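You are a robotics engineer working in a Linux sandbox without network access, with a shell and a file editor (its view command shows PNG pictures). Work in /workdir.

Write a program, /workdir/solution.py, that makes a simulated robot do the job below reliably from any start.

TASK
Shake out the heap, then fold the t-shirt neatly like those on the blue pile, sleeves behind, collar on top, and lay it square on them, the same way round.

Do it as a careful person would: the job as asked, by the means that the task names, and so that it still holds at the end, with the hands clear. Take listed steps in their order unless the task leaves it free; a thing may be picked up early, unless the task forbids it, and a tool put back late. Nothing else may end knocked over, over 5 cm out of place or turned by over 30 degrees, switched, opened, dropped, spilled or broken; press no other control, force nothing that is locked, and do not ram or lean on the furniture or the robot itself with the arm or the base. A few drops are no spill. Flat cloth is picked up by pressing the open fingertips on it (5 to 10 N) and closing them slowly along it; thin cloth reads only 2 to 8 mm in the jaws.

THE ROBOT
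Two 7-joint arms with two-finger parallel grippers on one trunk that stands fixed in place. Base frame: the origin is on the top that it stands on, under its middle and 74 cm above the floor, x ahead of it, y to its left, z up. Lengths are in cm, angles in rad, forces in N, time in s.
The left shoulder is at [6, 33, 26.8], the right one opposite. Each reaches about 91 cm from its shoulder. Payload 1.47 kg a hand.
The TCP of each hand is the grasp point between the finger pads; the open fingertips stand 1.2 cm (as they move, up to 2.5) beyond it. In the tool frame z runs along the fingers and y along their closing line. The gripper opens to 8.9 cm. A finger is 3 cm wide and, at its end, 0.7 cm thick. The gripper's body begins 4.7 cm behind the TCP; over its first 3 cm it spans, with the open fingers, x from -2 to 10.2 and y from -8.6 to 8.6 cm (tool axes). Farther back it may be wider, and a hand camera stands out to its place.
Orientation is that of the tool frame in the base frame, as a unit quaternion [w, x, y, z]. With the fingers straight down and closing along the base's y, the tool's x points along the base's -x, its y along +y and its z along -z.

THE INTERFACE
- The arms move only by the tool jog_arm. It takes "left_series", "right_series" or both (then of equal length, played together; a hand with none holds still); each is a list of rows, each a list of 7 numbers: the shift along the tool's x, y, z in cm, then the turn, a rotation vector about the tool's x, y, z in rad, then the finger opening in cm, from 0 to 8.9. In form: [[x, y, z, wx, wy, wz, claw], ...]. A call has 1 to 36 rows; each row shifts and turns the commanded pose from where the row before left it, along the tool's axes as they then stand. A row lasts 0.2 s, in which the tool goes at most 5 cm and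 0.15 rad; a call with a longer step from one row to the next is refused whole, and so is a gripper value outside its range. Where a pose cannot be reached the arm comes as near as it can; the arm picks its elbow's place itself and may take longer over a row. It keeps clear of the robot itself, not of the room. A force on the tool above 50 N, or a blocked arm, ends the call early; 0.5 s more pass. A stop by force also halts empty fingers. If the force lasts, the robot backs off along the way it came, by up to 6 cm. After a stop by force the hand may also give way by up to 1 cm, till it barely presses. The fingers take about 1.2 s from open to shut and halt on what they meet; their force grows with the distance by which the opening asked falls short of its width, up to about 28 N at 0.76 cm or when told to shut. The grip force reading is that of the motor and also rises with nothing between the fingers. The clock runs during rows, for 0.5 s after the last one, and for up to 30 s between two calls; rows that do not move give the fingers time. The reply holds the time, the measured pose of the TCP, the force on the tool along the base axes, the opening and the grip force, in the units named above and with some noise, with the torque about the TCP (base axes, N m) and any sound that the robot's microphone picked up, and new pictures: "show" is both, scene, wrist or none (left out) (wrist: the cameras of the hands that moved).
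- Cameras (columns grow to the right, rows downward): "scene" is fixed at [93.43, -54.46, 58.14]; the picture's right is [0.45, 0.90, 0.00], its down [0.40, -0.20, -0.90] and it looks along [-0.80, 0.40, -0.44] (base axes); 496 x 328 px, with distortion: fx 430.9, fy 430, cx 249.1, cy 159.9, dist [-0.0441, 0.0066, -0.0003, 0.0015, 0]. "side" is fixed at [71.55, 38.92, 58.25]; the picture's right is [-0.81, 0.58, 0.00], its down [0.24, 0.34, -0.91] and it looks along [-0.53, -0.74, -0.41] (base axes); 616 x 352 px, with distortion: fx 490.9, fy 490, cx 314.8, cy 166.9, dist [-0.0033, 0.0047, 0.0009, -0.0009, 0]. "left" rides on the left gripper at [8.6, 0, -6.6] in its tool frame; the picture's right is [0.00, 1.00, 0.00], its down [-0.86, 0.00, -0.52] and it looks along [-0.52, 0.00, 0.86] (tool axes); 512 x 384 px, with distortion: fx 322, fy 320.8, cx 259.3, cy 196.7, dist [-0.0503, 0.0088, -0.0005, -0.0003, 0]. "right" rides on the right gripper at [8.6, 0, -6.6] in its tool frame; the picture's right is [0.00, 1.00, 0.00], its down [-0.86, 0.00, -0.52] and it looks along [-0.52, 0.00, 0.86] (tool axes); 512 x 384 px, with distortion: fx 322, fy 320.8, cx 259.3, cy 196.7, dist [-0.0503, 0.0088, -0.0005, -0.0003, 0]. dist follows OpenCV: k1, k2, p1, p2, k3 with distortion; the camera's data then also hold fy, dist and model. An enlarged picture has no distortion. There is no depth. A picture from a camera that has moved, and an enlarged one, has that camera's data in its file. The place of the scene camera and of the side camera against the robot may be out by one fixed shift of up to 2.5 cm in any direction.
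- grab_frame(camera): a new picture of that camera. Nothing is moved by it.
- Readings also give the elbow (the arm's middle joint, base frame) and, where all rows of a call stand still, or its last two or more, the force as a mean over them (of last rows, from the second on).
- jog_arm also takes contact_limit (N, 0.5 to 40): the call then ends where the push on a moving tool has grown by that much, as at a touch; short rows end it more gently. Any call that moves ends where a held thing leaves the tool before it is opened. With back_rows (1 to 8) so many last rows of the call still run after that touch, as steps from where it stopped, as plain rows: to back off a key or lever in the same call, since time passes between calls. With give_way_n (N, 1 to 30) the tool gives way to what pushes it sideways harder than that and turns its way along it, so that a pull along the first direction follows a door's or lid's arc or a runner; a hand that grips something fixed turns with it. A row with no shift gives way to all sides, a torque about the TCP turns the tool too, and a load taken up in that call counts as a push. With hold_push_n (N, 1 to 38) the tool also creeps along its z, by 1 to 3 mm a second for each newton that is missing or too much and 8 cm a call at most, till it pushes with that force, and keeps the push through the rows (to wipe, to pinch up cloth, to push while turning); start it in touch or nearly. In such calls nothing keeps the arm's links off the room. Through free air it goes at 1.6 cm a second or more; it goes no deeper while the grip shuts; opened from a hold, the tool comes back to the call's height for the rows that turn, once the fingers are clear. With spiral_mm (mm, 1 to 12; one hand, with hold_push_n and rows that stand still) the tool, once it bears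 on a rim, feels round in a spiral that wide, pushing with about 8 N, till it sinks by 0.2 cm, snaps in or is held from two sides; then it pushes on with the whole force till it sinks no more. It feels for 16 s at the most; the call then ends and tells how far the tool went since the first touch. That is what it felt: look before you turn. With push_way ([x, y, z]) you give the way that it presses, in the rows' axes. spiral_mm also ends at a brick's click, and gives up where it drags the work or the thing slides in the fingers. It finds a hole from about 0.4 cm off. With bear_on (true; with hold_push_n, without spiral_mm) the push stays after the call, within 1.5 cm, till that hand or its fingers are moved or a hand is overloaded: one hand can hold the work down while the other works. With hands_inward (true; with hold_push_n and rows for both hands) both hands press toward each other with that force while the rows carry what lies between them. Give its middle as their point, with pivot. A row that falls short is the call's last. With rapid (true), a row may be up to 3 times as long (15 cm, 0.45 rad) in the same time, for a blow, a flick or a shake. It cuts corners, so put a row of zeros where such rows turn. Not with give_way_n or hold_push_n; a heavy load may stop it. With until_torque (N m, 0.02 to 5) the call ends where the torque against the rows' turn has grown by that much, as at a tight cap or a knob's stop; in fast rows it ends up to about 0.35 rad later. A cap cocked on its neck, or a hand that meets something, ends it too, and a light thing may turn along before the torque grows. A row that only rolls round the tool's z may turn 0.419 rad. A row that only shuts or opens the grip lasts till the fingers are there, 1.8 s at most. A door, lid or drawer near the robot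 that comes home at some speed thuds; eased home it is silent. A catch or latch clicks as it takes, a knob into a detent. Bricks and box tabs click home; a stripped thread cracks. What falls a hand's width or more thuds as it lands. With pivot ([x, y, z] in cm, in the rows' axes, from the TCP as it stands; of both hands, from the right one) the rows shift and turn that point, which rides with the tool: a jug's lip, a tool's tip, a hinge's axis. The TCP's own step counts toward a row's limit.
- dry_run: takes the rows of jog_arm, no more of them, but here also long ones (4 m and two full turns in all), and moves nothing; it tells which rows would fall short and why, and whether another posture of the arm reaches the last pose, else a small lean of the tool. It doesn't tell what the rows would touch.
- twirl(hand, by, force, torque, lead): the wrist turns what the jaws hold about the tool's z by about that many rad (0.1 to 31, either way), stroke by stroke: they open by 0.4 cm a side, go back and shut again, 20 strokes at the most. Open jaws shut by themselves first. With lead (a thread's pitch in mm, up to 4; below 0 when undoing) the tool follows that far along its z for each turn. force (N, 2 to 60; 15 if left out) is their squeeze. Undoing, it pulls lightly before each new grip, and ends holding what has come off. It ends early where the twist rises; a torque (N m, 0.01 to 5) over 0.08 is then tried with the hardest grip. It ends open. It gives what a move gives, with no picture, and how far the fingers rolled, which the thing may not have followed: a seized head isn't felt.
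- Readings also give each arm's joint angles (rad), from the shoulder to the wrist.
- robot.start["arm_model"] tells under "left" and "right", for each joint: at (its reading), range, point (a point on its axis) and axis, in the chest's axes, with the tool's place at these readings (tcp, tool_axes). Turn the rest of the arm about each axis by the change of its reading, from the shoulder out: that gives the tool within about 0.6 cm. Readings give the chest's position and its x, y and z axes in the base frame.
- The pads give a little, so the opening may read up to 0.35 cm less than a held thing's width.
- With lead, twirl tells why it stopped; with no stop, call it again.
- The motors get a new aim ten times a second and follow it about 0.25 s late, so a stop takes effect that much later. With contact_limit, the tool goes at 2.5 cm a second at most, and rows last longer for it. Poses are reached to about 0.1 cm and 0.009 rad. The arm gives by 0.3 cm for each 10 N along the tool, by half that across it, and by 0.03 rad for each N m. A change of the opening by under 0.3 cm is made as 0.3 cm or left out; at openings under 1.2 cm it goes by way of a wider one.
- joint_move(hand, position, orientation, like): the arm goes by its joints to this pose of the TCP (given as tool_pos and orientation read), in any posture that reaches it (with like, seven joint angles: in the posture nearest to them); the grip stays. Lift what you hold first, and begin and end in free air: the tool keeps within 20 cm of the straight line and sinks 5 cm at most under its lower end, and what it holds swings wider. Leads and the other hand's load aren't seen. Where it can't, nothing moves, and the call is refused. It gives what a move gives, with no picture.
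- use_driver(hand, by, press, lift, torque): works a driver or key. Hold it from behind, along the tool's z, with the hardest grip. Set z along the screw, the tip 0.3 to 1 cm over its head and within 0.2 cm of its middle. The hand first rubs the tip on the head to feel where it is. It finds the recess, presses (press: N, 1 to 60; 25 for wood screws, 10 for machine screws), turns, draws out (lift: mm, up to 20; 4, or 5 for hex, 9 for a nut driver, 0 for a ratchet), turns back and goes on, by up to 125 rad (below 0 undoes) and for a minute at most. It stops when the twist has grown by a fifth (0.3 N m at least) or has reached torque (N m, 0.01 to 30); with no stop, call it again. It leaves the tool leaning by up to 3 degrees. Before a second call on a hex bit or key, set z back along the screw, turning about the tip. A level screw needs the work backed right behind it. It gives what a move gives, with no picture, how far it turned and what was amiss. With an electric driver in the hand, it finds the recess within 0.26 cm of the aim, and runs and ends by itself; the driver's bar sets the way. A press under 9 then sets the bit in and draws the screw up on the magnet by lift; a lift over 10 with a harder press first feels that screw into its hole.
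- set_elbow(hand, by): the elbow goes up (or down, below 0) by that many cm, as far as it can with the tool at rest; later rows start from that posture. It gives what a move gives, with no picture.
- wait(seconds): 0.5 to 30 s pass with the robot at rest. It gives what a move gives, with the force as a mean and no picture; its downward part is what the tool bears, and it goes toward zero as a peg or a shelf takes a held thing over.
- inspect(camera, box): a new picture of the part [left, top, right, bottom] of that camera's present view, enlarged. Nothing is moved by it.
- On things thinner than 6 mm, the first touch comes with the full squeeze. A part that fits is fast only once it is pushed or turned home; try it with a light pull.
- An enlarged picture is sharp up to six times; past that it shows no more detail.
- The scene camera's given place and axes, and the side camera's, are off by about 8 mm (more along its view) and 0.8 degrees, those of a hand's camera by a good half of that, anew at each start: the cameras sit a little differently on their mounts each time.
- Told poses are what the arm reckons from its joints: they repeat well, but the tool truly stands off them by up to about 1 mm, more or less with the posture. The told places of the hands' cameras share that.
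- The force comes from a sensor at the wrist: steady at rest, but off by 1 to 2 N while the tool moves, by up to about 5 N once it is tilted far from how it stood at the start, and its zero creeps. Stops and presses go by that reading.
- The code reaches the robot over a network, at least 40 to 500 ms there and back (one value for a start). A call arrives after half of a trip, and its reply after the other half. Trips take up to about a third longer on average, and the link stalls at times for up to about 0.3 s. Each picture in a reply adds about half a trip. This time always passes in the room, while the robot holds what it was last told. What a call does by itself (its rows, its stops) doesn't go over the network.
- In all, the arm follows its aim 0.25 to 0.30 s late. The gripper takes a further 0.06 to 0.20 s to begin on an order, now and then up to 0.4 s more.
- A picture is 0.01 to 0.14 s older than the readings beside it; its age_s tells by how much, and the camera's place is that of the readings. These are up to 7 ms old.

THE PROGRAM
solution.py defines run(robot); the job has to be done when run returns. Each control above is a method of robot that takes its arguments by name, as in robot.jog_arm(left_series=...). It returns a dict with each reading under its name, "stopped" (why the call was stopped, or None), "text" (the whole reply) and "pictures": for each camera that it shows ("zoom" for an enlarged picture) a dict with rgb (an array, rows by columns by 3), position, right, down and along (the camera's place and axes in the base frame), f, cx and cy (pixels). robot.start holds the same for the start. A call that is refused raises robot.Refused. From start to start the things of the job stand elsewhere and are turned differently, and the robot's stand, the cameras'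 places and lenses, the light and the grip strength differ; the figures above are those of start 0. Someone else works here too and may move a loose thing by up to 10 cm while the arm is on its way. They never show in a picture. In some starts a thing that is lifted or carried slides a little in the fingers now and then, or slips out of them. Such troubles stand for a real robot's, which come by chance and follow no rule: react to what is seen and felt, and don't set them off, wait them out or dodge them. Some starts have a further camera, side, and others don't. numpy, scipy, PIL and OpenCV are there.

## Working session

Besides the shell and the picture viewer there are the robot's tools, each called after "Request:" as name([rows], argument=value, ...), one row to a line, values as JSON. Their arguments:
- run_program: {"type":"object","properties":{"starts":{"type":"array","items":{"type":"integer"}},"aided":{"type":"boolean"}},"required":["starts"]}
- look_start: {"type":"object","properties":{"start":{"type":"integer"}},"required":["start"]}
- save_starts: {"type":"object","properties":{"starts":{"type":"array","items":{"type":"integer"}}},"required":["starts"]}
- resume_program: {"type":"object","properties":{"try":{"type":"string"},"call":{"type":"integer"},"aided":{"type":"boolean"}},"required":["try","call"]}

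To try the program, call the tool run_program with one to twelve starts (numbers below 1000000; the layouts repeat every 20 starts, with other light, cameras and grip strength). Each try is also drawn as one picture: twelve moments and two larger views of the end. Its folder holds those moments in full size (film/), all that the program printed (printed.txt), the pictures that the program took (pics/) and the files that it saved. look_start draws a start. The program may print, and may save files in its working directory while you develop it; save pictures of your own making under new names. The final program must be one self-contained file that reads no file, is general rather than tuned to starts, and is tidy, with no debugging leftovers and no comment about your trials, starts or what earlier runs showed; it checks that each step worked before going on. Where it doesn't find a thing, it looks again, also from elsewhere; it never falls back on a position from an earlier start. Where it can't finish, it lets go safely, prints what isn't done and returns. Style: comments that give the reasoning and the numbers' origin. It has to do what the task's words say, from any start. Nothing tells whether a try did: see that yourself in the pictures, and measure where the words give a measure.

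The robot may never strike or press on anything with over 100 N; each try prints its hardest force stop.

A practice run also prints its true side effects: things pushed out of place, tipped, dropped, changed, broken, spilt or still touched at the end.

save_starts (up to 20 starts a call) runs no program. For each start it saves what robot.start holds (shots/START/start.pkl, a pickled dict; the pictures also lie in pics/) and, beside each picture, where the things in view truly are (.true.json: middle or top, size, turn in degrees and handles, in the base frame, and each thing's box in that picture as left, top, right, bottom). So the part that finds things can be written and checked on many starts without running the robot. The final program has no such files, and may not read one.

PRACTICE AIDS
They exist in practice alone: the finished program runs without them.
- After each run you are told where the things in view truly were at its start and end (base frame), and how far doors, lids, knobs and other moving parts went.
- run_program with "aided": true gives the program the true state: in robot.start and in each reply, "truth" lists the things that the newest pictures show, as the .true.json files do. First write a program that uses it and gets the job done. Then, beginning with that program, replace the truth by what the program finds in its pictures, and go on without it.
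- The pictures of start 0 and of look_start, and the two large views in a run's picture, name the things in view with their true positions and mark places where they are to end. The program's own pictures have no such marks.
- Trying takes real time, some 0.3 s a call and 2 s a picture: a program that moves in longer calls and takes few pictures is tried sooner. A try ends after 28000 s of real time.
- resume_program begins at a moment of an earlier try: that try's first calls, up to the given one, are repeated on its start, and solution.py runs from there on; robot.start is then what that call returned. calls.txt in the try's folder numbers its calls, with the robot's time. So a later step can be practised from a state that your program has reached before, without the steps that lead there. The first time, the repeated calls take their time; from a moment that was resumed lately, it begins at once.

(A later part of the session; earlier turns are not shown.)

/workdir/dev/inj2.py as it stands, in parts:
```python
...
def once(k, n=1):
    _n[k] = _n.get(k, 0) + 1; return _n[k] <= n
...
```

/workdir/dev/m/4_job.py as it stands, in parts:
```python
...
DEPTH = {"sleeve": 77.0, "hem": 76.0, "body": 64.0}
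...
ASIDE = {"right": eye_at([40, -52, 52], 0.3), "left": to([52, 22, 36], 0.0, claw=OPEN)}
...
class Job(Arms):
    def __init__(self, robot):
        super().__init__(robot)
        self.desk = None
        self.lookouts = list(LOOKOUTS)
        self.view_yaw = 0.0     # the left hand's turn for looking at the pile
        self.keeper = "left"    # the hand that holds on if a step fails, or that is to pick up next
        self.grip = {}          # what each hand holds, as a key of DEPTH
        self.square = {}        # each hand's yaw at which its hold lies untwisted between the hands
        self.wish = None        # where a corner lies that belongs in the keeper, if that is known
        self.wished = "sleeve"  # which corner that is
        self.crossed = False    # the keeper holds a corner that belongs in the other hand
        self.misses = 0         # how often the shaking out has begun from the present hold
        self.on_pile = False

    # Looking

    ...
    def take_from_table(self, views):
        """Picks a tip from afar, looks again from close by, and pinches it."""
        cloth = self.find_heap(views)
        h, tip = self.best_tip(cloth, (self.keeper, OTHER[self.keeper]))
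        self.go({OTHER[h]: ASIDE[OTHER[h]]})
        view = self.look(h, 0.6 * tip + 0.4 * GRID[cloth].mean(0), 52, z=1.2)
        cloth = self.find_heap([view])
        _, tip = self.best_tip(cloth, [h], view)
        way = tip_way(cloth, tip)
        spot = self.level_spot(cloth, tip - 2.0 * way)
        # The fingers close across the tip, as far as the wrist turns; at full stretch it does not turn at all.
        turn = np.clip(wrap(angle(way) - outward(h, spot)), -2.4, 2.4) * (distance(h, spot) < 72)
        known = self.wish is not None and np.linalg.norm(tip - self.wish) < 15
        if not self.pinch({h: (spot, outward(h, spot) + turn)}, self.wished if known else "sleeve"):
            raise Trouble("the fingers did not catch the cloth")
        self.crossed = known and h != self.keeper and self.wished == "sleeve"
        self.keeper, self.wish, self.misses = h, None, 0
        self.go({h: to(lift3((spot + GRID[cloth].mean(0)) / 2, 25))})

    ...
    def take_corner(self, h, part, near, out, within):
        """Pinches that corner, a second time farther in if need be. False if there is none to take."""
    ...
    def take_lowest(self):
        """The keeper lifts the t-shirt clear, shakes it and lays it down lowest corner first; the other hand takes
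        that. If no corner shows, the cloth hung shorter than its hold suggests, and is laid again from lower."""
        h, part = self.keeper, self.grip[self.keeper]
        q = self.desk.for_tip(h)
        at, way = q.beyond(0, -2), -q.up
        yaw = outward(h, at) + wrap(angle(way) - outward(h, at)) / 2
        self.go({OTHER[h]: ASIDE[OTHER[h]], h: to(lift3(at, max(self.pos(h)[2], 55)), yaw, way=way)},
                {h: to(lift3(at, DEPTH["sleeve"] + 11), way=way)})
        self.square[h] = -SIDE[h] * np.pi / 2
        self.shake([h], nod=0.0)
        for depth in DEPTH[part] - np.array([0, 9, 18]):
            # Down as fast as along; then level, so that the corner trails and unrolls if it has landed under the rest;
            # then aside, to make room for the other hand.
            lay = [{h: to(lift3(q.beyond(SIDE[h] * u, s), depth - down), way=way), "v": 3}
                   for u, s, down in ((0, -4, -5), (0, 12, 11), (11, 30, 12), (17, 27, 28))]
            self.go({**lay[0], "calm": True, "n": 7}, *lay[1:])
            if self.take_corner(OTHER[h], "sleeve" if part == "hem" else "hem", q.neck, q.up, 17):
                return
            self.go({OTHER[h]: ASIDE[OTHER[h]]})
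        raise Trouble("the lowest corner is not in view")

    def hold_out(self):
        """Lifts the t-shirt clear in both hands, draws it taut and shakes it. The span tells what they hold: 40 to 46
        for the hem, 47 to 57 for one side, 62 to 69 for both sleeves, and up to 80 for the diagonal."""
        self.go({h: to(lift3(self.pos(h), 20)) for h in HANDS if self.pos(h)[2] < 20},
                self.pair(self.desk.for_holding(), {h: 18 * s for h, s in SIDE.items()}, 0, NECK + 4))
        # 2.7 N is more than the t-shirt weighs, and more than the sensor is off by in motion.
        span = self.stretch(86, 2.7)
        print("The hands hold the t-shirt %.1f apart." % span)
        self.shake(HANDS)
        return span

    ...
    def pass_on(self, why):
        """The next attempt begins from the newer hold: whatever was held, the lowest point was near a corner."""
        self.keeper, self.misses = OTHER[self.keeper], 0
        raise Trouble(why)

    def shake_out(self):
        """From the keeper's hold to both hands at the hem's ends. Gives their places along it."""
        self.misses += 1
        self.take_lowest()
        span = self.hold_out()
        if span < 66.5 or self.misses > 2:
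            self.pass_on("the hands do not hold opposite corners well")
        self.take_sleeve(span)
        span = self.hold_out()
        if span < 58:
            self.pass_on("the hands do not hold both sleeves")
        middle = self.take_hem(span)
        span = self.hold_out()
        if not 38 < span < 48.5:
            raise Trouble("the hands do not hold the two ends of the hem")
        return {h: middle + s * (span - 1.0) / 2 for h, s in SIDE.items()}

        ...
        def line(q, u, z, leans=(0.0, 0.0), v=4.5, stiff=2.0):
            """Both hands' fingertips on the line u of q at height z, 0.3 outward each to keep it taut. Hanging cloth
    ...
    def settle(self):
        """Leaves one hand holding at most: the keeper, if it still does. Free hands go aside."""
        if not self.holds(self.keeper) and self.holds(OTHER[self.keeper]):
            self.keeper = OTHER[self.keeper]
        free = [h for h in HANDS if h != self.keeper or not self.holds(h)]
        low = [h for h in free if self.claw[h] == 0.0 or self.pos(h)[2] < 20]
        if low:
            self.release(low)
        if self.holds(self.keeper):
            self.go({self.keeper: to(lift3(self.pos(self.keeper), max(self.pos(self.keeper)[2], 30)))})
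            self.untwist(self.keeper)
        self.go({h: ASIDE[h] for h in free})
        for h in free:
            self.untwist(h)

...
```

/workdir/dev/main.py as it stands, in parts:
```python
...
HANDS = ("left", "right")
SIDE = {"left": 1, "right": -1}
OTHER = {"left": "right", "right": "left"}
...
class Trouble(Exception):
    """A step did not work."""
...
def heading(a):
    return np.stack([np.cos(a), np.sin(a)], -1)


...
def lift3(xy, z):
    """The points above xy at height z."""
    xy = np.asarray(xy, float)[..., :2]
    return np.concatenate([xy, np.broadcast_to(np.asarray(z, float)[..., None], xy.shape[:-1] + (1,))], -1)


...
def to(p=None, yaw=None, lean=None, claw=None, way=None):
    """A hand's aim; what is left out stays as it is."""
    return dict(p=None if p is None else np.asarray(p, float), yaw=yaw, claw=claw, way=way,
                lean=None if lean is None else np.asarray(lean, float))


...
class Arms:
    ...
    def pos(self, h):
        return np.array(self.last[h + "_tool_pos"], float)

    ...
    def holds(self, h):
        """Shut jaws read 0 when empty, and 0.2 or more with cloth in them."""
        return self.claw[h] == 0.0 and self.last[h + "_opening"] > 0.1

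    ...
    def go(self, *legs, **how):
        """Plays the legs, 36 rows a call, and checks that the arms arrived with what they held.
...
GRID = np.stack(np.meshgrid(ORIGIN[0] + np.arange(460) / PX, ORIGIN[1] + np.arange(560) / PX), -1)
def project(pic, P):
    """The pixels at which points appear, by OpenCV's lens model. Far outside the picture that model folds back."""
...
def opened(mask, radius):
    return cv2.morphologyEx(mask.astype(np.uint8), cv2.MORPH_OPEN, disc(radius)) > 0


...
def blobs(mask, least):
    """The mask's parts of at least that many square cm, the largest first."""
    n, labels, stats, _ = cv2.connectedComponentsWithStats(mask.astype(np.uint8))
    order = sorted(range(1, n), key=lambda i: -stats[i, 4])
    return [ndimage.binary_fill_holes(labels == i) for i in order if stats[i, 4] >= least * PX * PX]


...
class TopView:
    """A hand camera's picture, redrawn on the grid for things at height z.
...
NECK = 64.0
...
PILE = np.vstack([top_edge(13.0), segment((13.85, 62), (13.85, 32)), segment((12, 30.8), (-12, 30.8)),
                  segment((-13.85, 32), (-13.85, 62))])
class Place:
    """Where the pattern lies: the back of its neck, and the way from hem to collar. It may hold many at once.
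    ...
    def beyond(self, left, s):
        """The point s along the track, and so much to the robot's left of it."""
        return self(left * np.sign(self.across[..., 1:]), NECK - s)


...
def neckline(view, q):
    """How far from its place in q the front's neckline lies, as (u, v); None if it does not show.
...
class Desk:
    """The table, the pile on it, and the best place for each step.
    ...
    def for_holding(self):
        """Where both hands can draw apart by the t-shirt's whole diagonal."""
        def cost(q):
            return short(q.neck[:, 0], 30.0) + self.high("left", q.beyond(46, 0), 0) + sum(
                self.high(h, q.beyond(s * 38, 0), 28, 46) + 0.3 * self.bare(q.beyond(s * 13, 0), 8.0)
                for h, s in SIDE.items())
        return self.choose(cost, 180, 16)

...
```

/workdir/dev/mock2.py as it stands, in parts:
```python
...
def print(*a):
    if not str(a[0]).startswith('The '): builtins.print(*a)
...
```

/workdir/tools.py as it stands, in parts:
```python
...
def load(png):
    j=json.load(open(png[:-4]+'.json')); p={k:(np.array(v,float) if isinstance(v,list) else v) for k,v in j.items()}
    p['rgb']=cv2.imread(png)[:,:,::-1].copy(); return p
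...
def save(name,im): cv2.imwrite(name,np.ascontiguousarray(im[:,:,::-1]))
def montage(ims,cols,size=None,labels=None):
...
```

View /workdir/v/o.jpg

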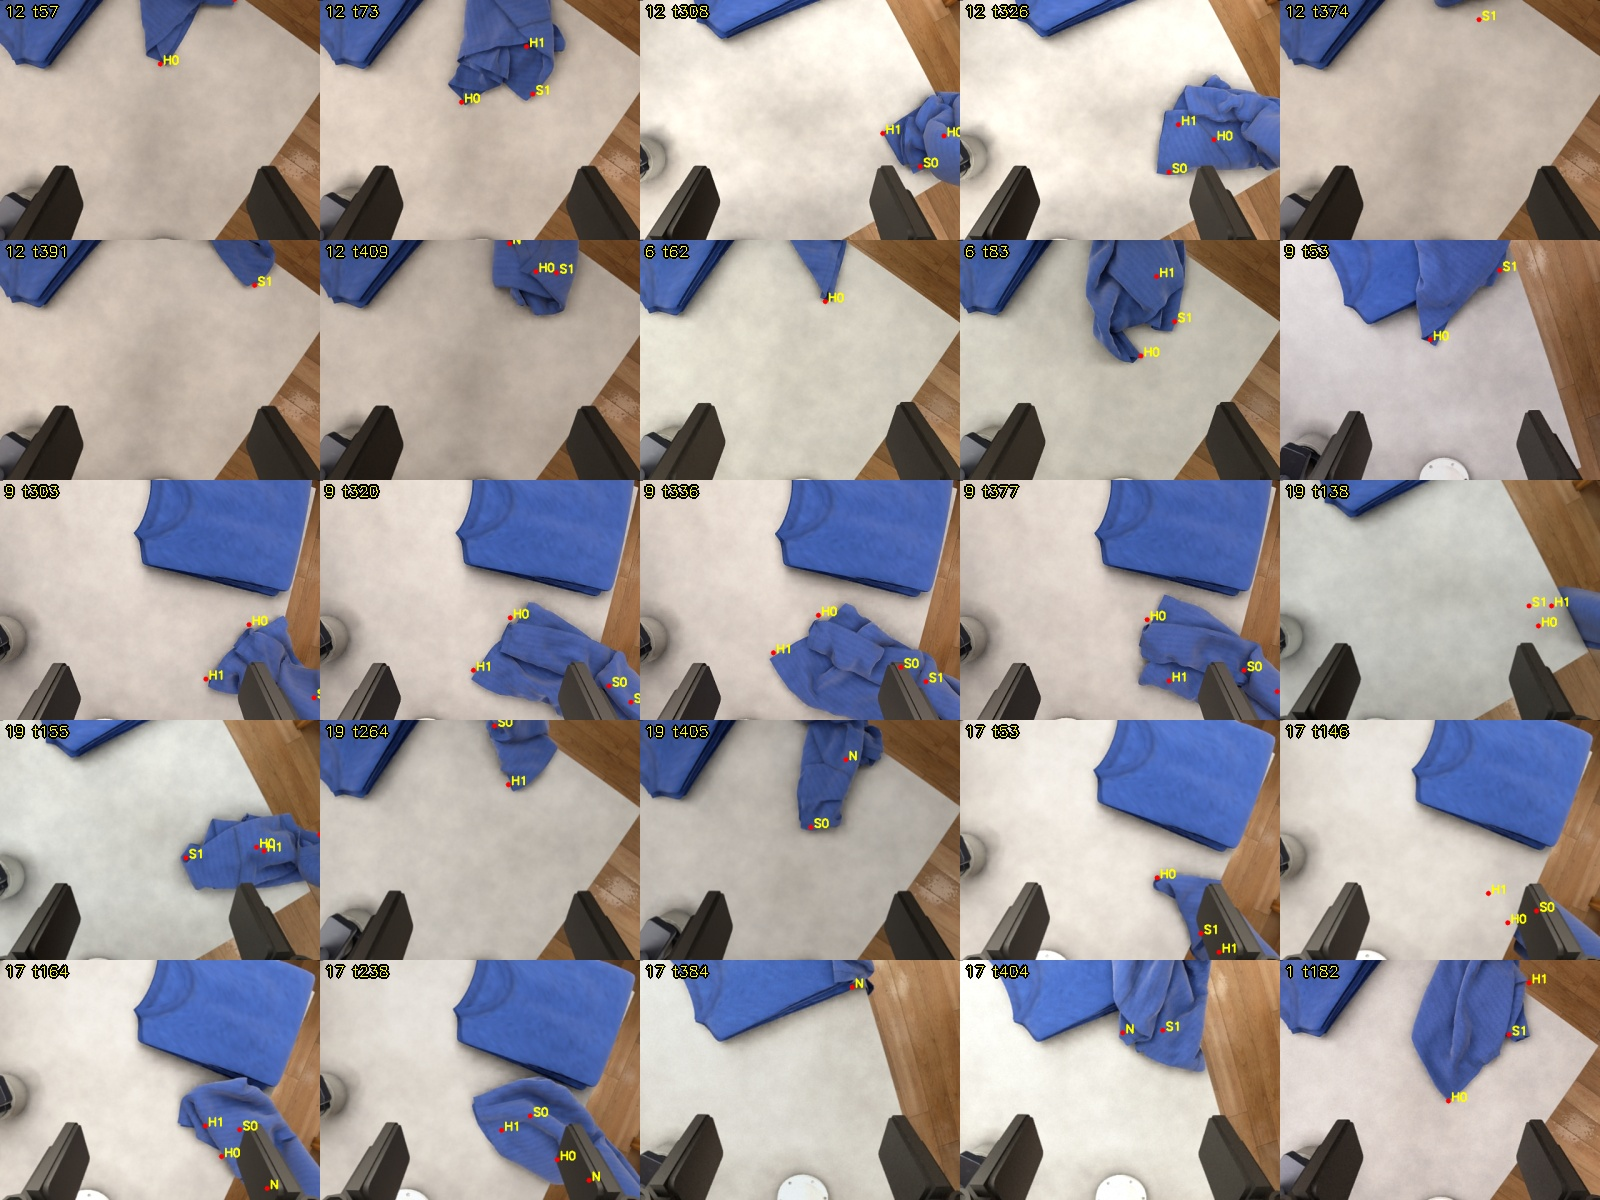

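```bash
cd /workdir/dev; cp -r m m_035; python3 - <<'E'
p='m/4_job.py'; s=open(p).read()
def rep(a,b):
    global s
    assert s.count(a)==1,(s.count(a),a); s=s.replace(a,b)
a=s.index('        for depth in DEPTH[part] - np.array([0, 9, 18]):'); b=s.index('                return\n            self.go({OTHER[h]: ASIDE[OTHER[h]]})\n        raise Trouble("the lowest')
s=s[:a]+'''        for lower in (0, 9, 18):
            # Down as fast as along, so the cloth neither heaps nor drags; then aside, to make room for the other hand.
            steps, near = ((0, 14, 13), (17, 26, 34)), q.neck
            if lower or self.troubled:
                # The corner may land under the rest. Drawn along for a while, it unrolls and trails.
                steps, near = ((0, 12, 16), (6, 28, 16), (18, 27, 31)), q.beyond(0, 3)
            self.go({h: to(lift3(q.beyond(0, -4), DEPTH["sleeve"] + 5), way=way), "v": 3, "calm": True, "n": 7},
                    *[{h: to(lift3(q.beyond(SIDE[h] * u, s), DEPTH[part] - lower - down), way=way), "v": 3}
                      for u, s, down in steps])
            if self.take_corner(OTHER[h], "sleeve" if part == "hem" else "hem", near, q.up, 19):
'''+s[b:]
rep('''        if span < 66.5 or self.misses > 2:
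            self.pass_on("the hands do not hold opposite corners well")
''','''        # A little short of the diagonal, the new pinch is blamed, once. Otherwise the keeper's own hold is.
        if 58 < span < 66.5 and self.misses == 1:
            raise Trouble("the pinch missed the lowest corner")
        if span < 66.5 or self.misses > 2:
            self.pass_on("the first hold is not at a corner")
''')
rep('''        self.on_pile = False

    # Looking''','''        self.troubled = False   # a step has failed
        self.on_pile = False

    # Looking''')
rep('''        if not self.holds(self.keeper) and self.holds(OTHER[self.keeper]):
            self.keeper = OTHER[self.keeper]
''','''        self.troubled = True
        if all(self.holds(h) and self.pos(h)[2] > 45 for h in HANDS):
            # Let go from so high, the cloth would swing down hard, and might tear loose and fall beside the table.
            q = self.desk.for_holding()
            self.go({h: to(lift3(q.beyond(14 * s, 2), 38)) for h, s in SIDE.items()})
        if not self.holds(self.keeper) and self.holds(OTHER[self.keeper]):
            self.keeper = OTHER[self.keeper]
''')
rep('''The span tells what they hold: 40 to 46
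        for the hem, 47 to 57 for one side, 62 to 69 for both sleeves, and up to 80 for the diagonal."""''','''The span tells what they hold: 40 to 46
        for the hem, 47 to 57 for one side, 62 to 70 for both sleeves, and 67 to 80 for the diagonal."""''')
open(p,'w').write(s)
E
./mk; for s in 12 9 17; do for m in "" L R; do (M=$m python3 mock2.py $s 2>&1 | cut -c1-170 | head -6 | sed "s/^/$m /") & done; done; wait; awk 'length>120{print FILENAME": "FNR}' m/*.py; python3 -m pyflakes main.py 2>&1 | head; sed -n 205,345p m/4_job.py
```

```text
 12
    66 31 attempt/lay_on_pile/call ik 0.0 0.0 pan 30 gap 13 pole 23 dq 0.19 j7 1.0 [60 22 55] [37 20 55]
    68 9 attempt/lay_on_pile/call ik 0.0 0.0 pan 49 gap 12 pole 25 dq 0.17 j7 0.8 [61  9 25] [37 10 25]
 Done: the t-shirt lies folded on the pile.
    calls 72 t 226
R 12
R    67 31 attempt/lay_on_pile/call ik 0.0 0.0 pan 30 gap 13 pole 23 dq 0.19 j7 1.0 [60 22 55] [37 20 55]
R    69 9 attempt/lay_on_pile/call ik 0.0 0.0 pan 49 gap 12 pole 25 dq 0.17 j7 0.8 [61  9 25] [37 10 25]
R    calls 73 t 230
L 9
L    14 29 attempt/shake_out/take_lowest/call ik 0.0 0 pan 24 gap 35 pole 13 dq 0.15 j7 1.3 [62 -7 46] [ 36 -53  42]
L    calls 73 t 227
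L 12
L    67 31 attempt/lay_on_pile/call ik 0.0 0.0 pan 30 gap 13 pole 23 dq 0.19 j7 1.0 [60 22 55] [37 20 55]
L    69 9 attempt/lay_on_pile/call ik 0.0 0.0 pan 49 gap 12 pole 25 dq 0.17 j7 0.8 [61  9 25] [37 10 25]
L    calls 73 t 227
R 9
R    calls 73 t 230
 9
    13 26 attempt/shake_out/take_lowest/call ik 0.0 0 pan 24 gap 36 pole 13 dq 0.11 j7 1.3 [61 -8 43] [ 36 -53  42]
 Done: the t-shirt lies folded on the pile.
    calls 72 t 227
 17
    13 26 attempt/shake_out/take_lowest/call ik 0.0 0 pan 24 gap 36 pole 13 dq 0.11 j7 1.2 [61 -7 43] [ 36 -53  42]
 Done: the t-shirt lies folded on the pile.
    calls 72 t 224
L 17
L    14 29 attempt/shake_out/take_lowest/call ik 0.0 0 pan 24 gap 36 pole 13 dq 0.13 j7 1.2 [62 -6 46] [ 36 -53  42]
L    calls 73 t 225
R 17
R    calls 73 t 229
m/4_job.py: 271
python3.13: No module named pyflakes
            turn = np.clip(wrap(SIDE[h] * np.pi / 2 - angle(way)), -1.8, 1.8)
            self.square[h] = easy_yaw(h, spot, angle(way) + turn / 2) + turn / 2
            if self.pinch({h: (spot, self.square[h] - turn)}, part):
                return True
        raise Trouble("the fingers did not catch the cloth")

    # Shaking out

    def pair(self, q, hands, s, z):
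        """Aims for the hands at s along the track q; hands maps each to its place to the left of it."""
        return {h: to(lift3(q.beyond(u, s), z), self.square[h] + wrap(q.collar - np.pi), way=q.up)
                for h, u in hands.items()}

    def offsets(self, q):
        return {h: (self.pos(h)[:2] - q.neck) @ (q.beyond(1, 0) - q.neck) for h in HANDS}

    def take_lowest(self):
        """The keeper lifts the t-shirt clear, shakes it and lays it down lowest corner first; the other hand takes
        that. If no corner shows, the cloth hung shorter than its hold suggests, and is laid again from lower."""
        h, part = self.keeper, self.grip[self.keeper]
        q = self.desk.for_tip(h)
        at, way = q.beyond(0, -2), -q.up
        yaw = outward(h, at) + wrap(angle(way) - outward(h, at)) / 2
        self.go({OTHER[h]: ASIDE[OTHER[h]], h: to(lift3(at, max(self.pos(h)[2], 55)), yaw, way=way)},
                {h: to(lift3(at, DEPTH["sleeve"] + 11), way=way)})
        self.square[h] = -SIDE[h] * np.pi / 2
        self.shake([h], nod=0.0)
        for lower in (0, 9, 18):
            # Down as fast as along, so the cloth neither heaps nor drags; then aside, to make room for the other hand.
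            steps, near = ((0, 14, 13), (17, 26, 34)), q.neck
            if lower or self.troubled:
                # The corner may land under the rest. Drawn along for a while, it unrolls and trails.
                steps, near = ((0, 12, 16), (6, 28, 16), (18, 27, 31)), q.beyond(0, 3)
            self.go({h: to(lift3(q.beyond(0, -4), DEPTH["sleeve"] + 5), way=way), "v": 3, "calm": True, "n": 7},
                    *[{h: to(lift3(q.beyond(SIDE[h] * u, s), DEPTH[part] - lower - down), way=way), "v": 3}
                      for u, s, down in steps])
            if self.take_corner(OTHER[h], "sleeve" if part == "hem" else "hem", near, q.up, 19):
                return
            self.go({OTHER[h]: ASIDE[OTHER[h]]})
        raise Trouble("the lowest corner is not in view")

    def hold_out(self):
        """Lifts the t-shirt clear in both hands, draws it taut and shakes it. The span tells what they hold: 40 to 46
        for the hem, 47 to 57 for one side, 62 to 70 for both sleeves, and 67 to 80 for the diagonal."""
        self.go({h: to(lift3(self.pos(h), 20)) for h in HANDS if self.pos(h)[2] < 20},
                self.pair(self.desk.for_holding(), {h: 18 * s for h, s in SIDE.items()}, 0, NECK + 4))
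        # 2.7 N is more than the t-shirt weighs, and more than the sensor is off by in motion.
        span = self.stretch(86, 2.7)
        print("The hands hold the t-shirt %.1f apart." % span)
        self.shake(HANDS)
        return span

    def lay_out(self, q, hands, ends, most, least, dropping):
        """Lays down what hangs between most and least under both hands, and lets go with one. Till all of it touches
        the way is steep, so that its lowest part lands near the track's start however deep it hangs."""
        steep = (most - least) / 3.5
        last = self.pair(q, ends, LAID - 2, max(least - 23, 18))
        last[dropping] = self.pair(q, ends, LAID, 11)[dropping]
        self.glide(self.pair(q, hands, -steep, most + 4))
        self.go({**self.pair(q, hands, -steep, most + 1), "v": 3}, {**self.pair(q, hands, 0, least + 1), "v": 3},
                {**self.pair(q, hands, 16, least - 14), "v": 3.5}, {**last, "v": 3.5})
        self.keeper = OTHER[dropping]
        self.release([dropping])

    def take_sleeve(self, span):
        """From a hold across the diagonal, takes the other sleeve: as a rule with the hand that has the hem. By the
        pattern it hangs 62 % of the span from the first sleeve, 37 to 52 deep, and points a little away from the hem."""
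        first = OTHER[self.keeper] if self.grip[self.keeper] == "hem" else self.keeper
        s, taker = SIDE[first], first if self.crossed else OTHER[first]
        hands = {first: s * 0.62 * span, OTHER[first]: s * (1 - 0.38 * span)}
        ends = {**hands, taker: 0}
        q = self.desk.for_corner(hands, ends, taker)
        self.grip = {first: "sleeve", OTHER[first]: "hem"}
        self.lay_out(q, hands, ends, 52, 37, taker)
        self.crossed = False
        if not self.take_corner(taker, "sleeve", q.beyond(-3 * s, 2), unit(q.beyond(-0.3 * s, -1) - q.neck), 24):
            raise Trouble("no sleeve came to lie apart")

    def find_hem(self, q):
        """The hem's place and a spot to pinch near each end. It is 48 long when flat, and bows a little when laid."""
        view = self.look("right", q.beyond(0, 4), 50, wrap(q.collar, np.pi))
        rim = near_edge(self.desk.shirt_in(view), q)
        hem = Place((rim[0] + rim[-1]) / 2, angle(rim[0] - rim[-1]) + np.pi / 2)
        length, bow = np.linalg.norm(rim[0] - rim[-1]), np.abs((rim - hem.neck) @ hem.up).max()
        if not 42 < length < 52 or bow > 4.5 or abs((hem.neck - q.neck) @ q.up) > 8:
            raise Trouble("the hem does not lie straight and as long as the t-shirt is wide")
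        return hem, {h: self.edge_spot(h, rim[::s]) for h, s in SIDE.items()}

    def edge_spot(self, h, rim):
        """The first place along the rim, from a finger's width off its corner, with bare table under both fingers."""
        for i in range(int(2.5 * PX), int(12 * PX)):
            along = angle(rim[i + int(5 * PX)] - rim[i - int(1.5 * PX)])
            spot = rim[i] + HEM_INSET * heading(along + SIDE[h] * np.pi / 2)
            if sample(self.desk.free, spot) > 3.0 and distance(h, spot) > 19:
                return spot, along
        raise Trouble("there is no level place to pinch the hem")

    def take_hem(self, span):
        """From both sleeves, under which the hem hangs level at 56, to the hem's ends. The left hand holds on till
        the hem has been seen to lie well. Gives how far the hands' middle is to the left of the hem's."""
        hands, ends = ({h: s * u for h, s in SIDE.items()} for u in ((span - 1) / 2, 17))
        q = self.desk.for_hem(hands, ends)
        self.lay_out(q, hands, ends, 57, 55, "right")
        hem, spots = self.find_hem(q)
        self.go({"left": self.pair(q, ends, LAID, 11)["left"], "v": 3.5})
        self.release(["left"])
        self.wish, self.wished = spots["left"][0], "hem"
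        for again in (False, True):
            self.go({"left": dict(ASIDE["left"], yaw=-np.pi / 2)})
            self.untwist("left")
            if again:
                hem, spots = self.find_hem(q)
            if self.pinch(spots, "hem"):
                self.square, self.wish, self.misses = {h: -s * np.pi / 2 for h, s in SIDE.items()}, None, 0
                return np.mean(list(self.offsets(hem).values()))
        raise Trouble("the fingers did not catch the hem")

    def pass_on(self, why):
        """The next attempt begins from the newer hold: whatever was held, the lowest point was near a corner."""
        self.keeper, self.misses = OTHER[self.keeper], 0
        raise Trouble(why)

    def shake_out(self):
        """From the keeper's hold to both hands at the hem's ends. Gives their places along it."""
        self.misses += 1
        self.take_lowest()
        span = self.hold_out()
        # A little short of the diagonal, the new pinch is blamed, once. Otherwise the keeper's own hold is.
        if 58 < span < 66.5 and self.misses == 1:
            raise Trouble("the pinch missed the lowest corner")
        if span < 66.5 or self.misses > 2:
            self.pass_on("the first hold is not at a corner")
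        self.take_sleeve(span)
        span = self.hold_out()
        if span < 58:
            self.pass_on("the hands do not hold both sleeves")
        middle = self.take_hem(span)
        span = self.hold_out()
        if not 38 < span < 48.5:
            raise Trouble("the hands do not hold the two ends of the hem")
        return {h: middle + s * (span - 1.0) / 2 for h, s in SIDE.items()}
```

```bash
cd /workdir/dev; python3 - <<'E'
p='m/4_job.py'; s=open(p).read()
def rep(a,b):
    global s
    assert s.count(a)==1,(s.count(a),a); s=s.replace(a,b)
rep('''        pattern it hangs 62 % of the span from the first sleeve, 37 to 52 deep, and points a little away from the hem."""''','''        pattern it hangs 62 % of the span from the first one, 37 to 52 deep, and points a little away from the hem."""''')
rep('"the first hold is not at a corner"','"the first hold does not serve"')
open(p,'w').write(s)
E
./mk; awk 'length>120{print FILENAME": "FNR}' m/*.py; python3 -c "import ast;ast.parse(open('/workdir/solution.py').read())"; wc -l ../solution.py; tail -25 ../solution.py; rm -rf m_036; cp -r m m_036; cp ../solution.py sol_036.py
```

```text
1231 ../solution.py
            spot = GRID.reshape(-1, 2)[np.argmax(room)]
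            self.go({h: to(lift3(spot, 60), outward(h, spot))}, {h: to(lift3(spot, 18)), "v": 2.5})
            self.release([h])
            self.go({h: ASIDE[h]})


def run(robot):
    job = Job(robot)
    for number in range(ATTEMPTS):
        try:
            if number:
                job.settle()
            job.attempt()
            print("Done: the t-shirt lies folded on the pile.")
            return
        except Trouble as trouble:
            print("At %.0f s this went wrong: %s." % (job.last["t"], trouble))
        if job.last["t"] > PATIENCE:
            break
    try:
        job.let_go()
    except Trouble as trouble:
        print("The hands open where they are: %s." % trouble)
        robot.jog_arm(**{h + "_series": [[0, 0, 0, 0, 0, 0, OPEN]] for h in HANDS})
    print("Not done: the t-shirt is %s." % ("on the pile, but not neatly" if job.on_pile else "not folded and piled"))
```

Request:
run_program(starts=[100,102,105,108,115,117], aided=false)

```text
start 100: the program ran to its end; ended at 297 s after 86 calls; force stops 0; side effects: none; picture: runs/036_start100/film.png
truly, at the start (base frame, cm): blue t-shirt middle [33.0, -25.4, 4.4], its own corners (two of the hem, then the upper outer ends) [[40.4, -31.2, 0.5], [30.9, -26.1, 0.2], [47.7, -21.5, 1.2], [33.9, -34.5, 0.1]], the middle of its top edge [27.1, -15.5, 0.4], 12% lying open; folded blue t-shirt middle [56.6, 3.1, 2.9], turned 46.0 degrees; folded blue t-shirt middle [55.0, 3.9, 0.9], turned 44.0 degrees
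truly, at the end (base frame, cm): blue t-shirt middle [58.3, 1.5, 5.2], its own corners (two of the hem, then the upper outer ends) [[51.9, 8.6, 4.7], [52.2, 14.9, 4.3], [52.1, 1.9, 4.0], [56.4, 5.8, 5.8]], the middle of its top edge [45.2, 15.6, 4.1], 29% lying open; folded blue t-shirt middle [56.6, 3.1, 2.9], turned 46.0 degrees; folded blue t-shirt middle [55.0, 3.9, 0.9], turned 44.0 degrees
The pile lies at (56.1, 3.0), 3.9 high, its collar toward 136.1 degrees.
The hands hold the t-shirt 71.3 apart.
The hands hold the t-shirt 61.9 apart.
The hands hold the t-shirt 43.9 apart.
The cross fold lies 28.3 from the hem; the shoulders are 0.34 off their line.
The collar lies 0.8 across and 0.5 along from the pile's; the edges are within 0.7.
Done: the t-shirt lies folded on the pile.

start 102: the program ran to its end; ended at 306 s after 86 calls; force stops 0; side effects: none; picture: runs/036_start102/film.png
truly, at the start (base frame, cm): blue t-shirt middle [47.7, -9.5, 4.4], its own corners (two of the hem, then the upper outer ends) [[57.1, -8.4, 0.5], [46.7, -11.5, 0.2], [55.4, 3.5, 1.2], [54.7, -15.4, 0.1]], the middle of its top edge [36.5, -6.6, 0.4], 12% lying open; folded blue t-shirt middle [35.0, 27.3, 2.9], turned 88.0 degrees; folded blue t-shirt middle [33.3, 27.2, 0.9], turned 86.0 degrees
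truly, at the end (base frame, cm): blue t-shirt middle [37.1, 28.4, 5.1], its own corners (two of the hem, then the upper outer ends) [[25.4, 31.0, 4.1], [23.7, 37.2, 4.1], [33.7, 27.2, 4.0], [31.4, 33.4, 5.4]], the middle of its top edge [18.7, 29.2, 4.1], 28% lying open; folded blue t-shirt middle [35.0, 27.6, 2.9], turned 89.0 degrees; folded blue t-shirt middle [33.3, 27.4, 0.9], turned 87.0 degrees
The pile lies at (34.5, 28.0), 3.9 high, its collar toward 177.4 degrees.
The hands hold the t-shirt 76.3 apart.
The hands hold the t-shirt 67.0 apart.
The hands hold the t-shirt 43.8 apart.
The cross fold lies 29.9 from the hem; the shoulders are 0.36 off their line.
The collar lies 0.2 across and 0.0 along from the pile's; the edges are within 1.8.
Done: the t-shirt lies folded on the pile.

start 105: the program ran to its end; ended at 941 s after 255 calls; force stops 0; side effects: none; picture: runs/036_start105/film.png
truly, at the start (base frame, cm): blue t-shirt middle [51.7, -10.5, 4.4], its own corners (two of the hem, then the upper outer ends) [[61.1, -9.5, 0.4], [50.6, -12.4, 0.2], [59.5, 2.5, 1.2], [58.6, -16.3, 0.1]], the middle of its top edge [40.5, -7.4, 0.4], 12% lying open; folded blue t-shirt middle [36.1, 28.3, 2.9], turned 94.0 degrees; folded blue t-shirt middle [34.6, 27.4, 0.9], turned 91.0 degrees
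truly, at the end (base frame, cm): blue t-shirt middle [38.1, 29.6, 5.2], its own corners (two of the hem, then the upper outer ends) [[22.6, 22.7, 4.9], [26.8, 28.4, 4.1], [31.4, 27.3, 4.0], [33.6, 35.3, 4.9]], the middle of its top edge [20.1, 27.5, 4.2], 27% lying open; folded blue t-shirt middle [36.1, 28.3, 2.9], turned 94.0 degrees; folded blue t-shirt middle [34.6, 27.4, 0.9], turned 91.0 degrees
The pile lies at (35.9, 29.2), 3.9 high, its collar toward 183.8 degrees.
The hands hold the t-shirt 76.5 apart.
The hands hold the t-shirt 68.0 apart.
The hands hold the t-shirt 45.4 apart.
The cross fold lies 28.4 from the hem; the shoulders are 0.44 off their line.
At 311 s this went wrong: the t-shirt does not lie neatly on the pile.
The hands hold the t-shirt 61.0 apart.
At 382 s this went wrong: the pinch missed the lowest corner.
The hands hold the t-shirt 60.2 apart.
At 436 s this went wrong: the first hold does not serve.
At 485 s this went wrong: the left arm fell short of its aim.
The right arm keeps its posture: it found no way there; nothing moved.
At 509 s this went wrong: the left arm fell short of its aim.
The right arm keeps its posture: it found no way there; nothing moved.
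At 532 s this went wrong: the left arm fell short of its aim.
The right arm keeps its posture: it found no way there; nothing moved.
At 554 s this went wrong: the left arm fell short of its aim.
The right arm keeps its posture: it found no way there; nothing moved.
At 576 s this went wrong: the left arm fell short of its aim.
The right arm keeps its posture: it found no way there; nothing moved.
At 600 s this went wrong: the left arm fell short of its aim.
The hands hold the t-shirt 70.7 apart.
At 655 s this went wrong: the first hold does not serve.
The hands hold the t-shirt 76.9 apart.
The hands hold the t-shirt 70.7 apart.
The hands hold the t-shirt 44.9 apart.
The cross fold lies 30.5 from the hem; the shoulders are 0.69 off their line.
The collar lies -0.8 across and 0.2 along from the pile's; the edges are within 1.4.
Done: the t-shirt lies folded on the pile.

start 108: the program ran to its end; ended at 309 s after 87 calls; force stops 0; side effects: none; picture: runs/036_start108/film.png
truly, at the start (base frame, cm): blue t-shirt middle [36.8, -12.6, 4.4], its own corners (two of the hem, then the upper outer ends) [[46.3, -13.2, 0.4], [35.5, -14.3, 0.2], [46.8, -1.1, 1.2], [42.7, -19.6, 0.1]], the middle of its top edge [26.4, -7.6, 0.4], 12% lying open; folded blue t-shirt middle [34.7, 27.9, 2.9], turned 90.0 degrees; folded blue t-shirt middle [33.0, 27.5, 0.9], turned 88.0 degrees
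truly, at the end (base frame, cm): blue t-shirt middle [37.4, 28.8, 5.3], its own corners (two of the hem, then the upper outer ends) [[22.5, 22.8, 4.3], [27.4, 27.0, 4.1], [31.1, 25.7, 4.4], [33.0, 34.1, 5.0]], the middle of its top edge [19.4, 29.1, 4.1], 27% lying open; folded blue t-shirt middle [35.4, 27.6, 2.9], turned 91.0 degrees; folded blue t-shirt middle [33.7, 27.1, 0.9], turned 89.0 degrees
The pile lies at (34.4, 28.4), 3.9 high, its collar toward 180.1 degrees.
The hands hold the t-shirt 76.2 apart.
The hands hold the t-shirt 68.1 apart.
The hands hold the t-shirt 44.5 apart.
The cross fold lies 31.3 from the hem; the shoulders are 0.54 off their line.
The collar lies 0.2 across and -0.2 along from the pile's; the edges are within 1.7.
Done: the t-shirt lies folded on the pile.

start 115: the program ran to its end; ended at 322 s after 88 calls; force stops 0; side effects: none; picture: runs/036_start115/film.png
truly, at the start (base frame, cm): blue t-shirt middle [38.9, -9.9, 4.4], its own corners (two of the hem, then the upper outer ends) [[47.8, -6.6, 0.4], [38.3, -12.0, 0.2], [43.3, 4.6, 1.2], [47.1, -13.9, 0.1]], the middle of its top edge [27.3, -9.6, 0.4], 12% lying open; folded blue t-shirt middle [39.9, 26.9, 2.9], turned 86.0 degrees; folded blue t-shirt middle [38.3, 27.1, 0.9], turned 83.0 degrees
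truly, at the end (base frame, cm): blue t-shirt middle [42.2, 27.3, 5.1], its own corners (two of the hem, then the upper outer ends) [[27.1, 24.5, 4.1], [30.3, 29.8, 4.1], [35.7, 23.8, 4.0], [40.5, 30.4, 5.9]], the middle of its top edge [23.8, 28.7, 4.1], 28% lying open; folded blue t-shirt middle [39.9, 26.9, 2.9], turned 86.0 degrees; folded blue t-shirt middle [38.3, 27.1, 0.9], turned 83.0 degrees
The pile lies at (39.9, 27.3), 3.9 high, its collar toward 175.7 degrees.
The hands hold the t-shirt 76.8 apart.
The hands hold the t-shirt 65.5 apart.
The hands hold the t-shirt 44.7 apart.
The cross fold lies 29.6 from the hem; the shoulders are 0.38 off their line.
The collar lies 0.2 across and 0.0 along from the pile's; the edges are within 1.2.
Done: the t-shirt lies folded on the pile.

start 117: the program ran to its end; ended at 275 s after 86 calls; force stops 0; side effects: none; picture: runs/036_start117/film.png
truly, at the start (base frame, cm): blue t-shirt middle [25.1, -27.6, 4.4], its own corners (two of the hem, then the upper outer ends) [[33.7, -31.6, 0.5], [23.2, -28.7, 0.2], [38.5, -20.4, 1.2], [28.1, -36.2, 0.1]], the middle of its top edge [17.1, -19.3, 0.4], 12% lying open; folded blue t-shirt middle [53.1, 0.7, 2.9], turned 49.0 degrees; folded blue t-shirt middle [51.4, 1.1, 0.9], turned 46.0 degrees
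truly, at the end (base frame, cm): blue t-shirt middle [55.1, -0.3, 5.2], its own corners (two of the hem, then the upper outer ends) [[42.6, 7.2, 4.2], [45.4, 8.1, 4.1], [48.5, 0.8, 4.0], [55.7, 6.3, 4.8]], the middle of its top edge [42.1, 12.3, 4.1], 27% lying open; folded blue t-shirt middle [53.1, 0.7, 2.9], turned 49.0 degrees; folded blue t-shirt middle [51.4, 1.1, 0.9], turned 46.0 degrees
The pile lies at (53.4, 0.7), 3.8 high, its collar toward 138.7 degrees.
The hands hold the t-shirt 75.5 apart.
The hands hold the t-shirt 64.0 apart.
The hands hold the t-shirt 44.0 apart.
The cross fold lies 29.7 from the hem; the shoulders are 0.34 off their line.
The collar lies 1.5 across and 0.0 along from the pile's; the edges are within 0.8.
Done: the t-shirt lies folded on the pile.
```

```bash
cd /workdir; ls runs/036_start105 runs/036_start105/film; ls runs/036_start105/pics | grep png | tr '\n' ' '; echo; ls runs/036_start100/pics | grep png | tr '\n' ' '; cat dev/pk.py; cat dev/dbg.py | head -30
```

```text
runs/036_start105:
calls.txt
film
film.png
pics
printed.txt
solution.py

runs/036_start105/film:
00_0s.png
01_39s.png
02_67s.png
03_109s.png
04_149s.png
05_219s.png
06_286s.png
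07_400s.png
08_505s.png
09_706s.png
10_828s.png
11_941s.png
000_left.png 000_right.png 000_scene.png 000_side.png 004_left.png 005_right.png 007_left.png 018_left.png 031_right.png 050_right.png 065_right.png 102_left.png 104_left.png 115_left.png 118_left.png 131_right.png 148_right.png 165_left.png 217_left.png 234_right.png 247_right.png 259_right.png 290_left.png 292_left.png 303_left.png 305_left.png 
000_left.png 000_right.png 000_scene.png 000_side.png 004_left.png 005_right.png 007_left.png 015_left.png 028_right.png 046_right.png 062_right.png 099_left.png 101_left.png 112_left.png 116_right.png exec(open('/workdir/dev/sn.py').read().split("if __name__")[0])
# pk.py RUN:S ... : last package picture, in the pile's frame, with the pile's outline and +-2.5 cm
def pile_of(run,s):
    m=re.search(r'\] pile \[\s*(\S+)\s+(\S+?)\s*\] (\S+) (\S+)',open(f'/workdir/runs/{run}_start{s}/log.txt').read())
    x,y,a,top=map(float,m.groups()); a=np.radians(a+90); return Place(np.array([x,y])+15*heading(a),a),top
ims=[];labs=[]
for arg in sys.argv[1:]:
    run,s=arg.split(':'); q,top=pile_of(run,s)
    T=[float(m[1]) for m in re.finditer(r'\[t ([\d.]+) w \d+\] final',open(f'/workdir/runs/{run}_start{s}/log.txt').read())]
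    for t in T[:1]:
        f=[f for tt,f,C in snaps(run,s) if abs(tt-t)<0.3][0]; p=load(f)
        u,v=np.meshgrid(np.arange(-22,22,0.1),np.arange(72,22,-0.1))
        at=project(p,lift3(q(u[...,None],v[...,None]),top+1.5)).astype(np.float32)
        im=cv2.remap(p['rgb'],at[...,0],at[...,1],cv2.INTER_CUBIC); im=np.clip((im.astype(float)-30)*1.35,0,255).astype(np.uint8)
        P=lambda a:np.round(np.c_[(a[:,0]+22)*10,(72-a[:,1])*10]).astype(np.int32)
        cv2.polylines(im,[P(PILE)],True,(255,255,0),1); cv2.line(im,(220,60),(220,100),(255,0,0),1)
        cv2.polylines(im,[P(np.array([(-16.3,28.3),(16.3,28.3),(16.3,68.7),(-16.3,68.7)]))],True,(255,0,0),1)
        ims.append(im); labs.append(arg)
save('/workdir/v/o.jpg',montage(ims,min(3,len(ims)),(440,500),labs))
import sys; sys.path.insert(0,'/workdir'); sys.path.insert(0,'/workdir/dev')
import tools, glob, pickle, json
from tools import load, save, montage
def disp(im):
    "map image -> display (x up, y left)"
    return np.ascontiguousarray(im.transpose(1,0,*range(2,im.ndim))[::-1,::-1])
def px(xy): return tuple(int(round(v)) for v in (np.asarray(xy)[:2]-ORIGIN)*PX)
def cont(im,mask,col):
    cv2.drawContours(im,cv2.findContours(mask.astype(np.uint8),cv2.RETR_LIST,cv2.CHAIN_APPROX_NONE)[0],-1,col,1)
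def show(im): return tools.grid(disp(im),-20,95,-70,70)
def pics(run,cam): return sorted(glob.glob(f'/workdir/runs/{run}/pics/*_{cam}.png'))
```

View /workdir/runs/036_start105/film.png

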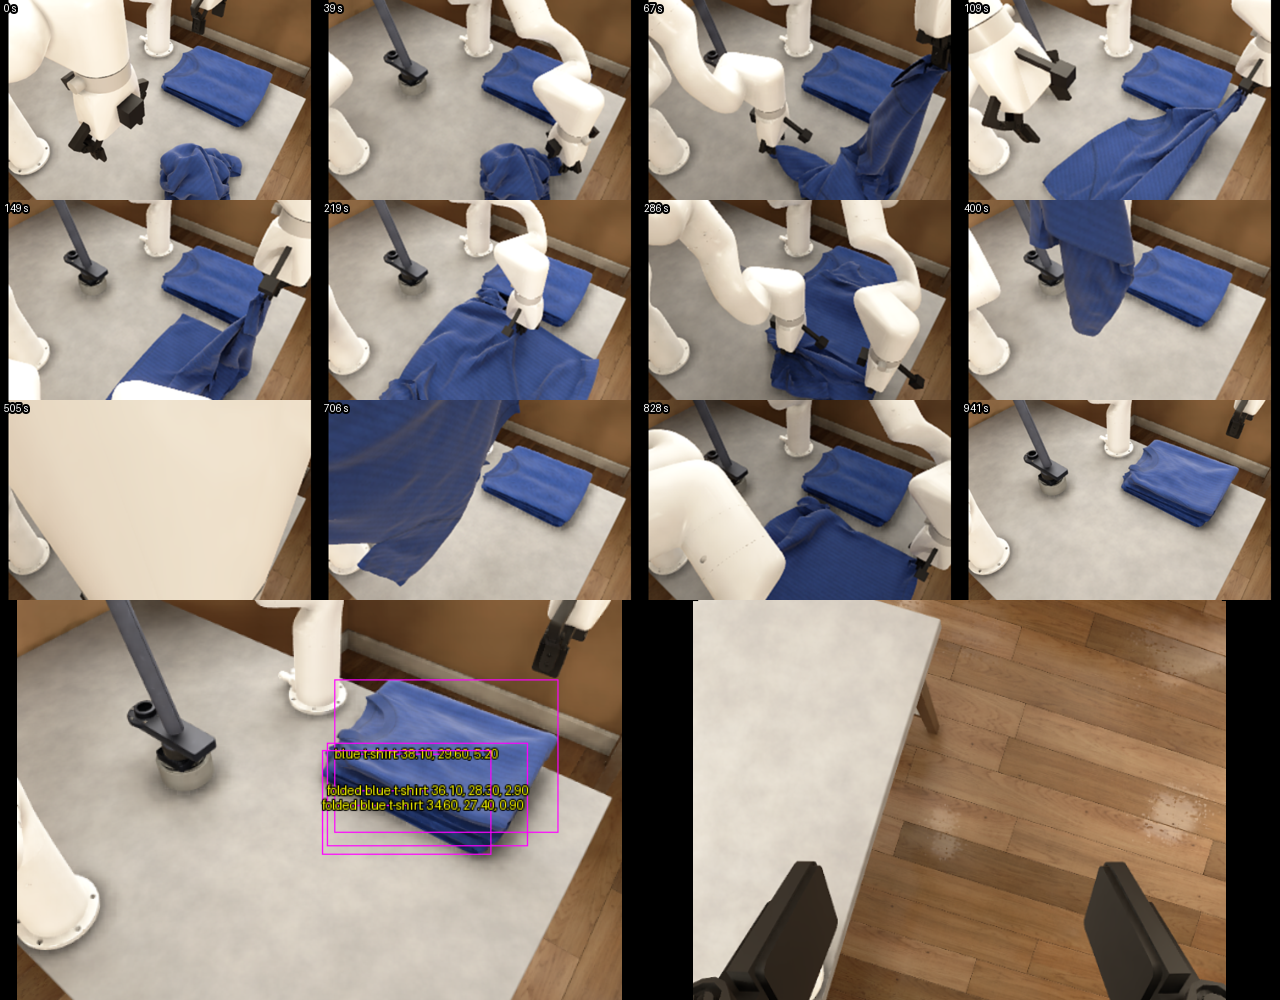

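```bash
cd /workdir/dev; cat > pk2.py <<'E'
exec(open('/workdir/dev/sn.py').read().split("if __name__")[0])
# pk2.py RUN:S[:PIC] ... : package picture of an unaided try in the pile's frame
ims=[];labs=[]
for arg in sys.argv[1:]:
    run,s,*k=arg.split(':'); d=f'/workdir/runs/{run}_start{s}'
    m=re.search(r'pile lies at \((\S+), (\S+)\), (\S+) high, its collar toward (\S+)',open(d+'/printed.txt').read())
    x,y,top,a=map(float,m.groups()); a=np.radians(a); q=Place(np.array([x,y])+15*heading(a),a)
    F=sorted(glob.glob(d+'/pics/*.png')); f=[f for f in F if f.split('/')[-1].startswith(k[0])][0] if k else F[-2]
    p=load(f); desk=Desk(np.ones(GRID.shape[:2],bool),q,top); view=TopView(p,top+1.5)
    past=(q(0,PILE[:,1].min())-GRID)@q.up
    parts=[b for b in blobs(opened(view.blue,0.5),30) if desk.off_pile[b].min()<3]; o=desk.off_pile*(past<0)*np.any(parts,0); w=GRID.reshape(-1,2)[o.argmax()]
    print(arg,f.split('/')[-1],'neckline',neckline(view,q),'out %.1f at'%o.max(),np.round([(w-q.neck)@q.across,(w-q.neck)@q.up+NECK],1))
    u,v=np.meshgrid(np.arange(-22,22,0.1),np.arange(72,22,-0.1))
    at=project(p,lift3(q(u[...,None],v[...,None]),top+1.5)).astype(np.float32)
    im=cv2.remap(p['rgb'],at[...,0],at[...,1],cv2.INTER_CUBIC); im=np.clip((im.astype(float)-30)*1.35,0,255).astype(np.uint8)
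    P=lambda a:np.round(np.c_[(a[:,0]+22)*10,(72-a[:,1])*10]).astype(np.int32)
    cv2.polylines(im,[P(PILE)],True,(255,255,0),1); cv2.line(im,(220,60),(220,100),(255,0,0),1)
    cv2.polylines(im,[P(np.array([(-16.3,28.3),(16.3,28.3),(16.3,68.7),(-16.3,68.7)]))],True,(255,0,0),1)
    ims.append(im); labs.append(arg)
save('/workdir/v/o.jpg',montage(ims,min(4,len(ims)),(396,450),labs))
E
python3 pk2.py 036:100 036:102 036:105 036:108 036:115 036:117 036:105:115 036:105:118
```

```text
036:100 112_left.png neckline [0.75 0.5 ] out 0.5 at [-6.5 66.5]
036:102 112_left.png neckline [0.25 0.  ] out 1.8 at [15.5 54. ]
036:105 303_left.png neckline [-0.75  0.25] out 1.2 at [13.4 64.8]
036:108 113_left.png neckline [ 0.25 -0.25] out 0.5 at [13.9 63.4]
036:115 113_left.png neckline [0.25 0.  ] out 1.2 at [14.1 64. ]
036:117 111_left.png neckline [1.5 0. ] out 1.0 at [12.7 65. ]
036:105:115 115_left.png neckline [-0.5  1.5] out 3.2 at [17.1 34. ]
036:105:118 118_left.png neckline [-0.5  1.5] out 3.0 at [16.9 34.7]
```

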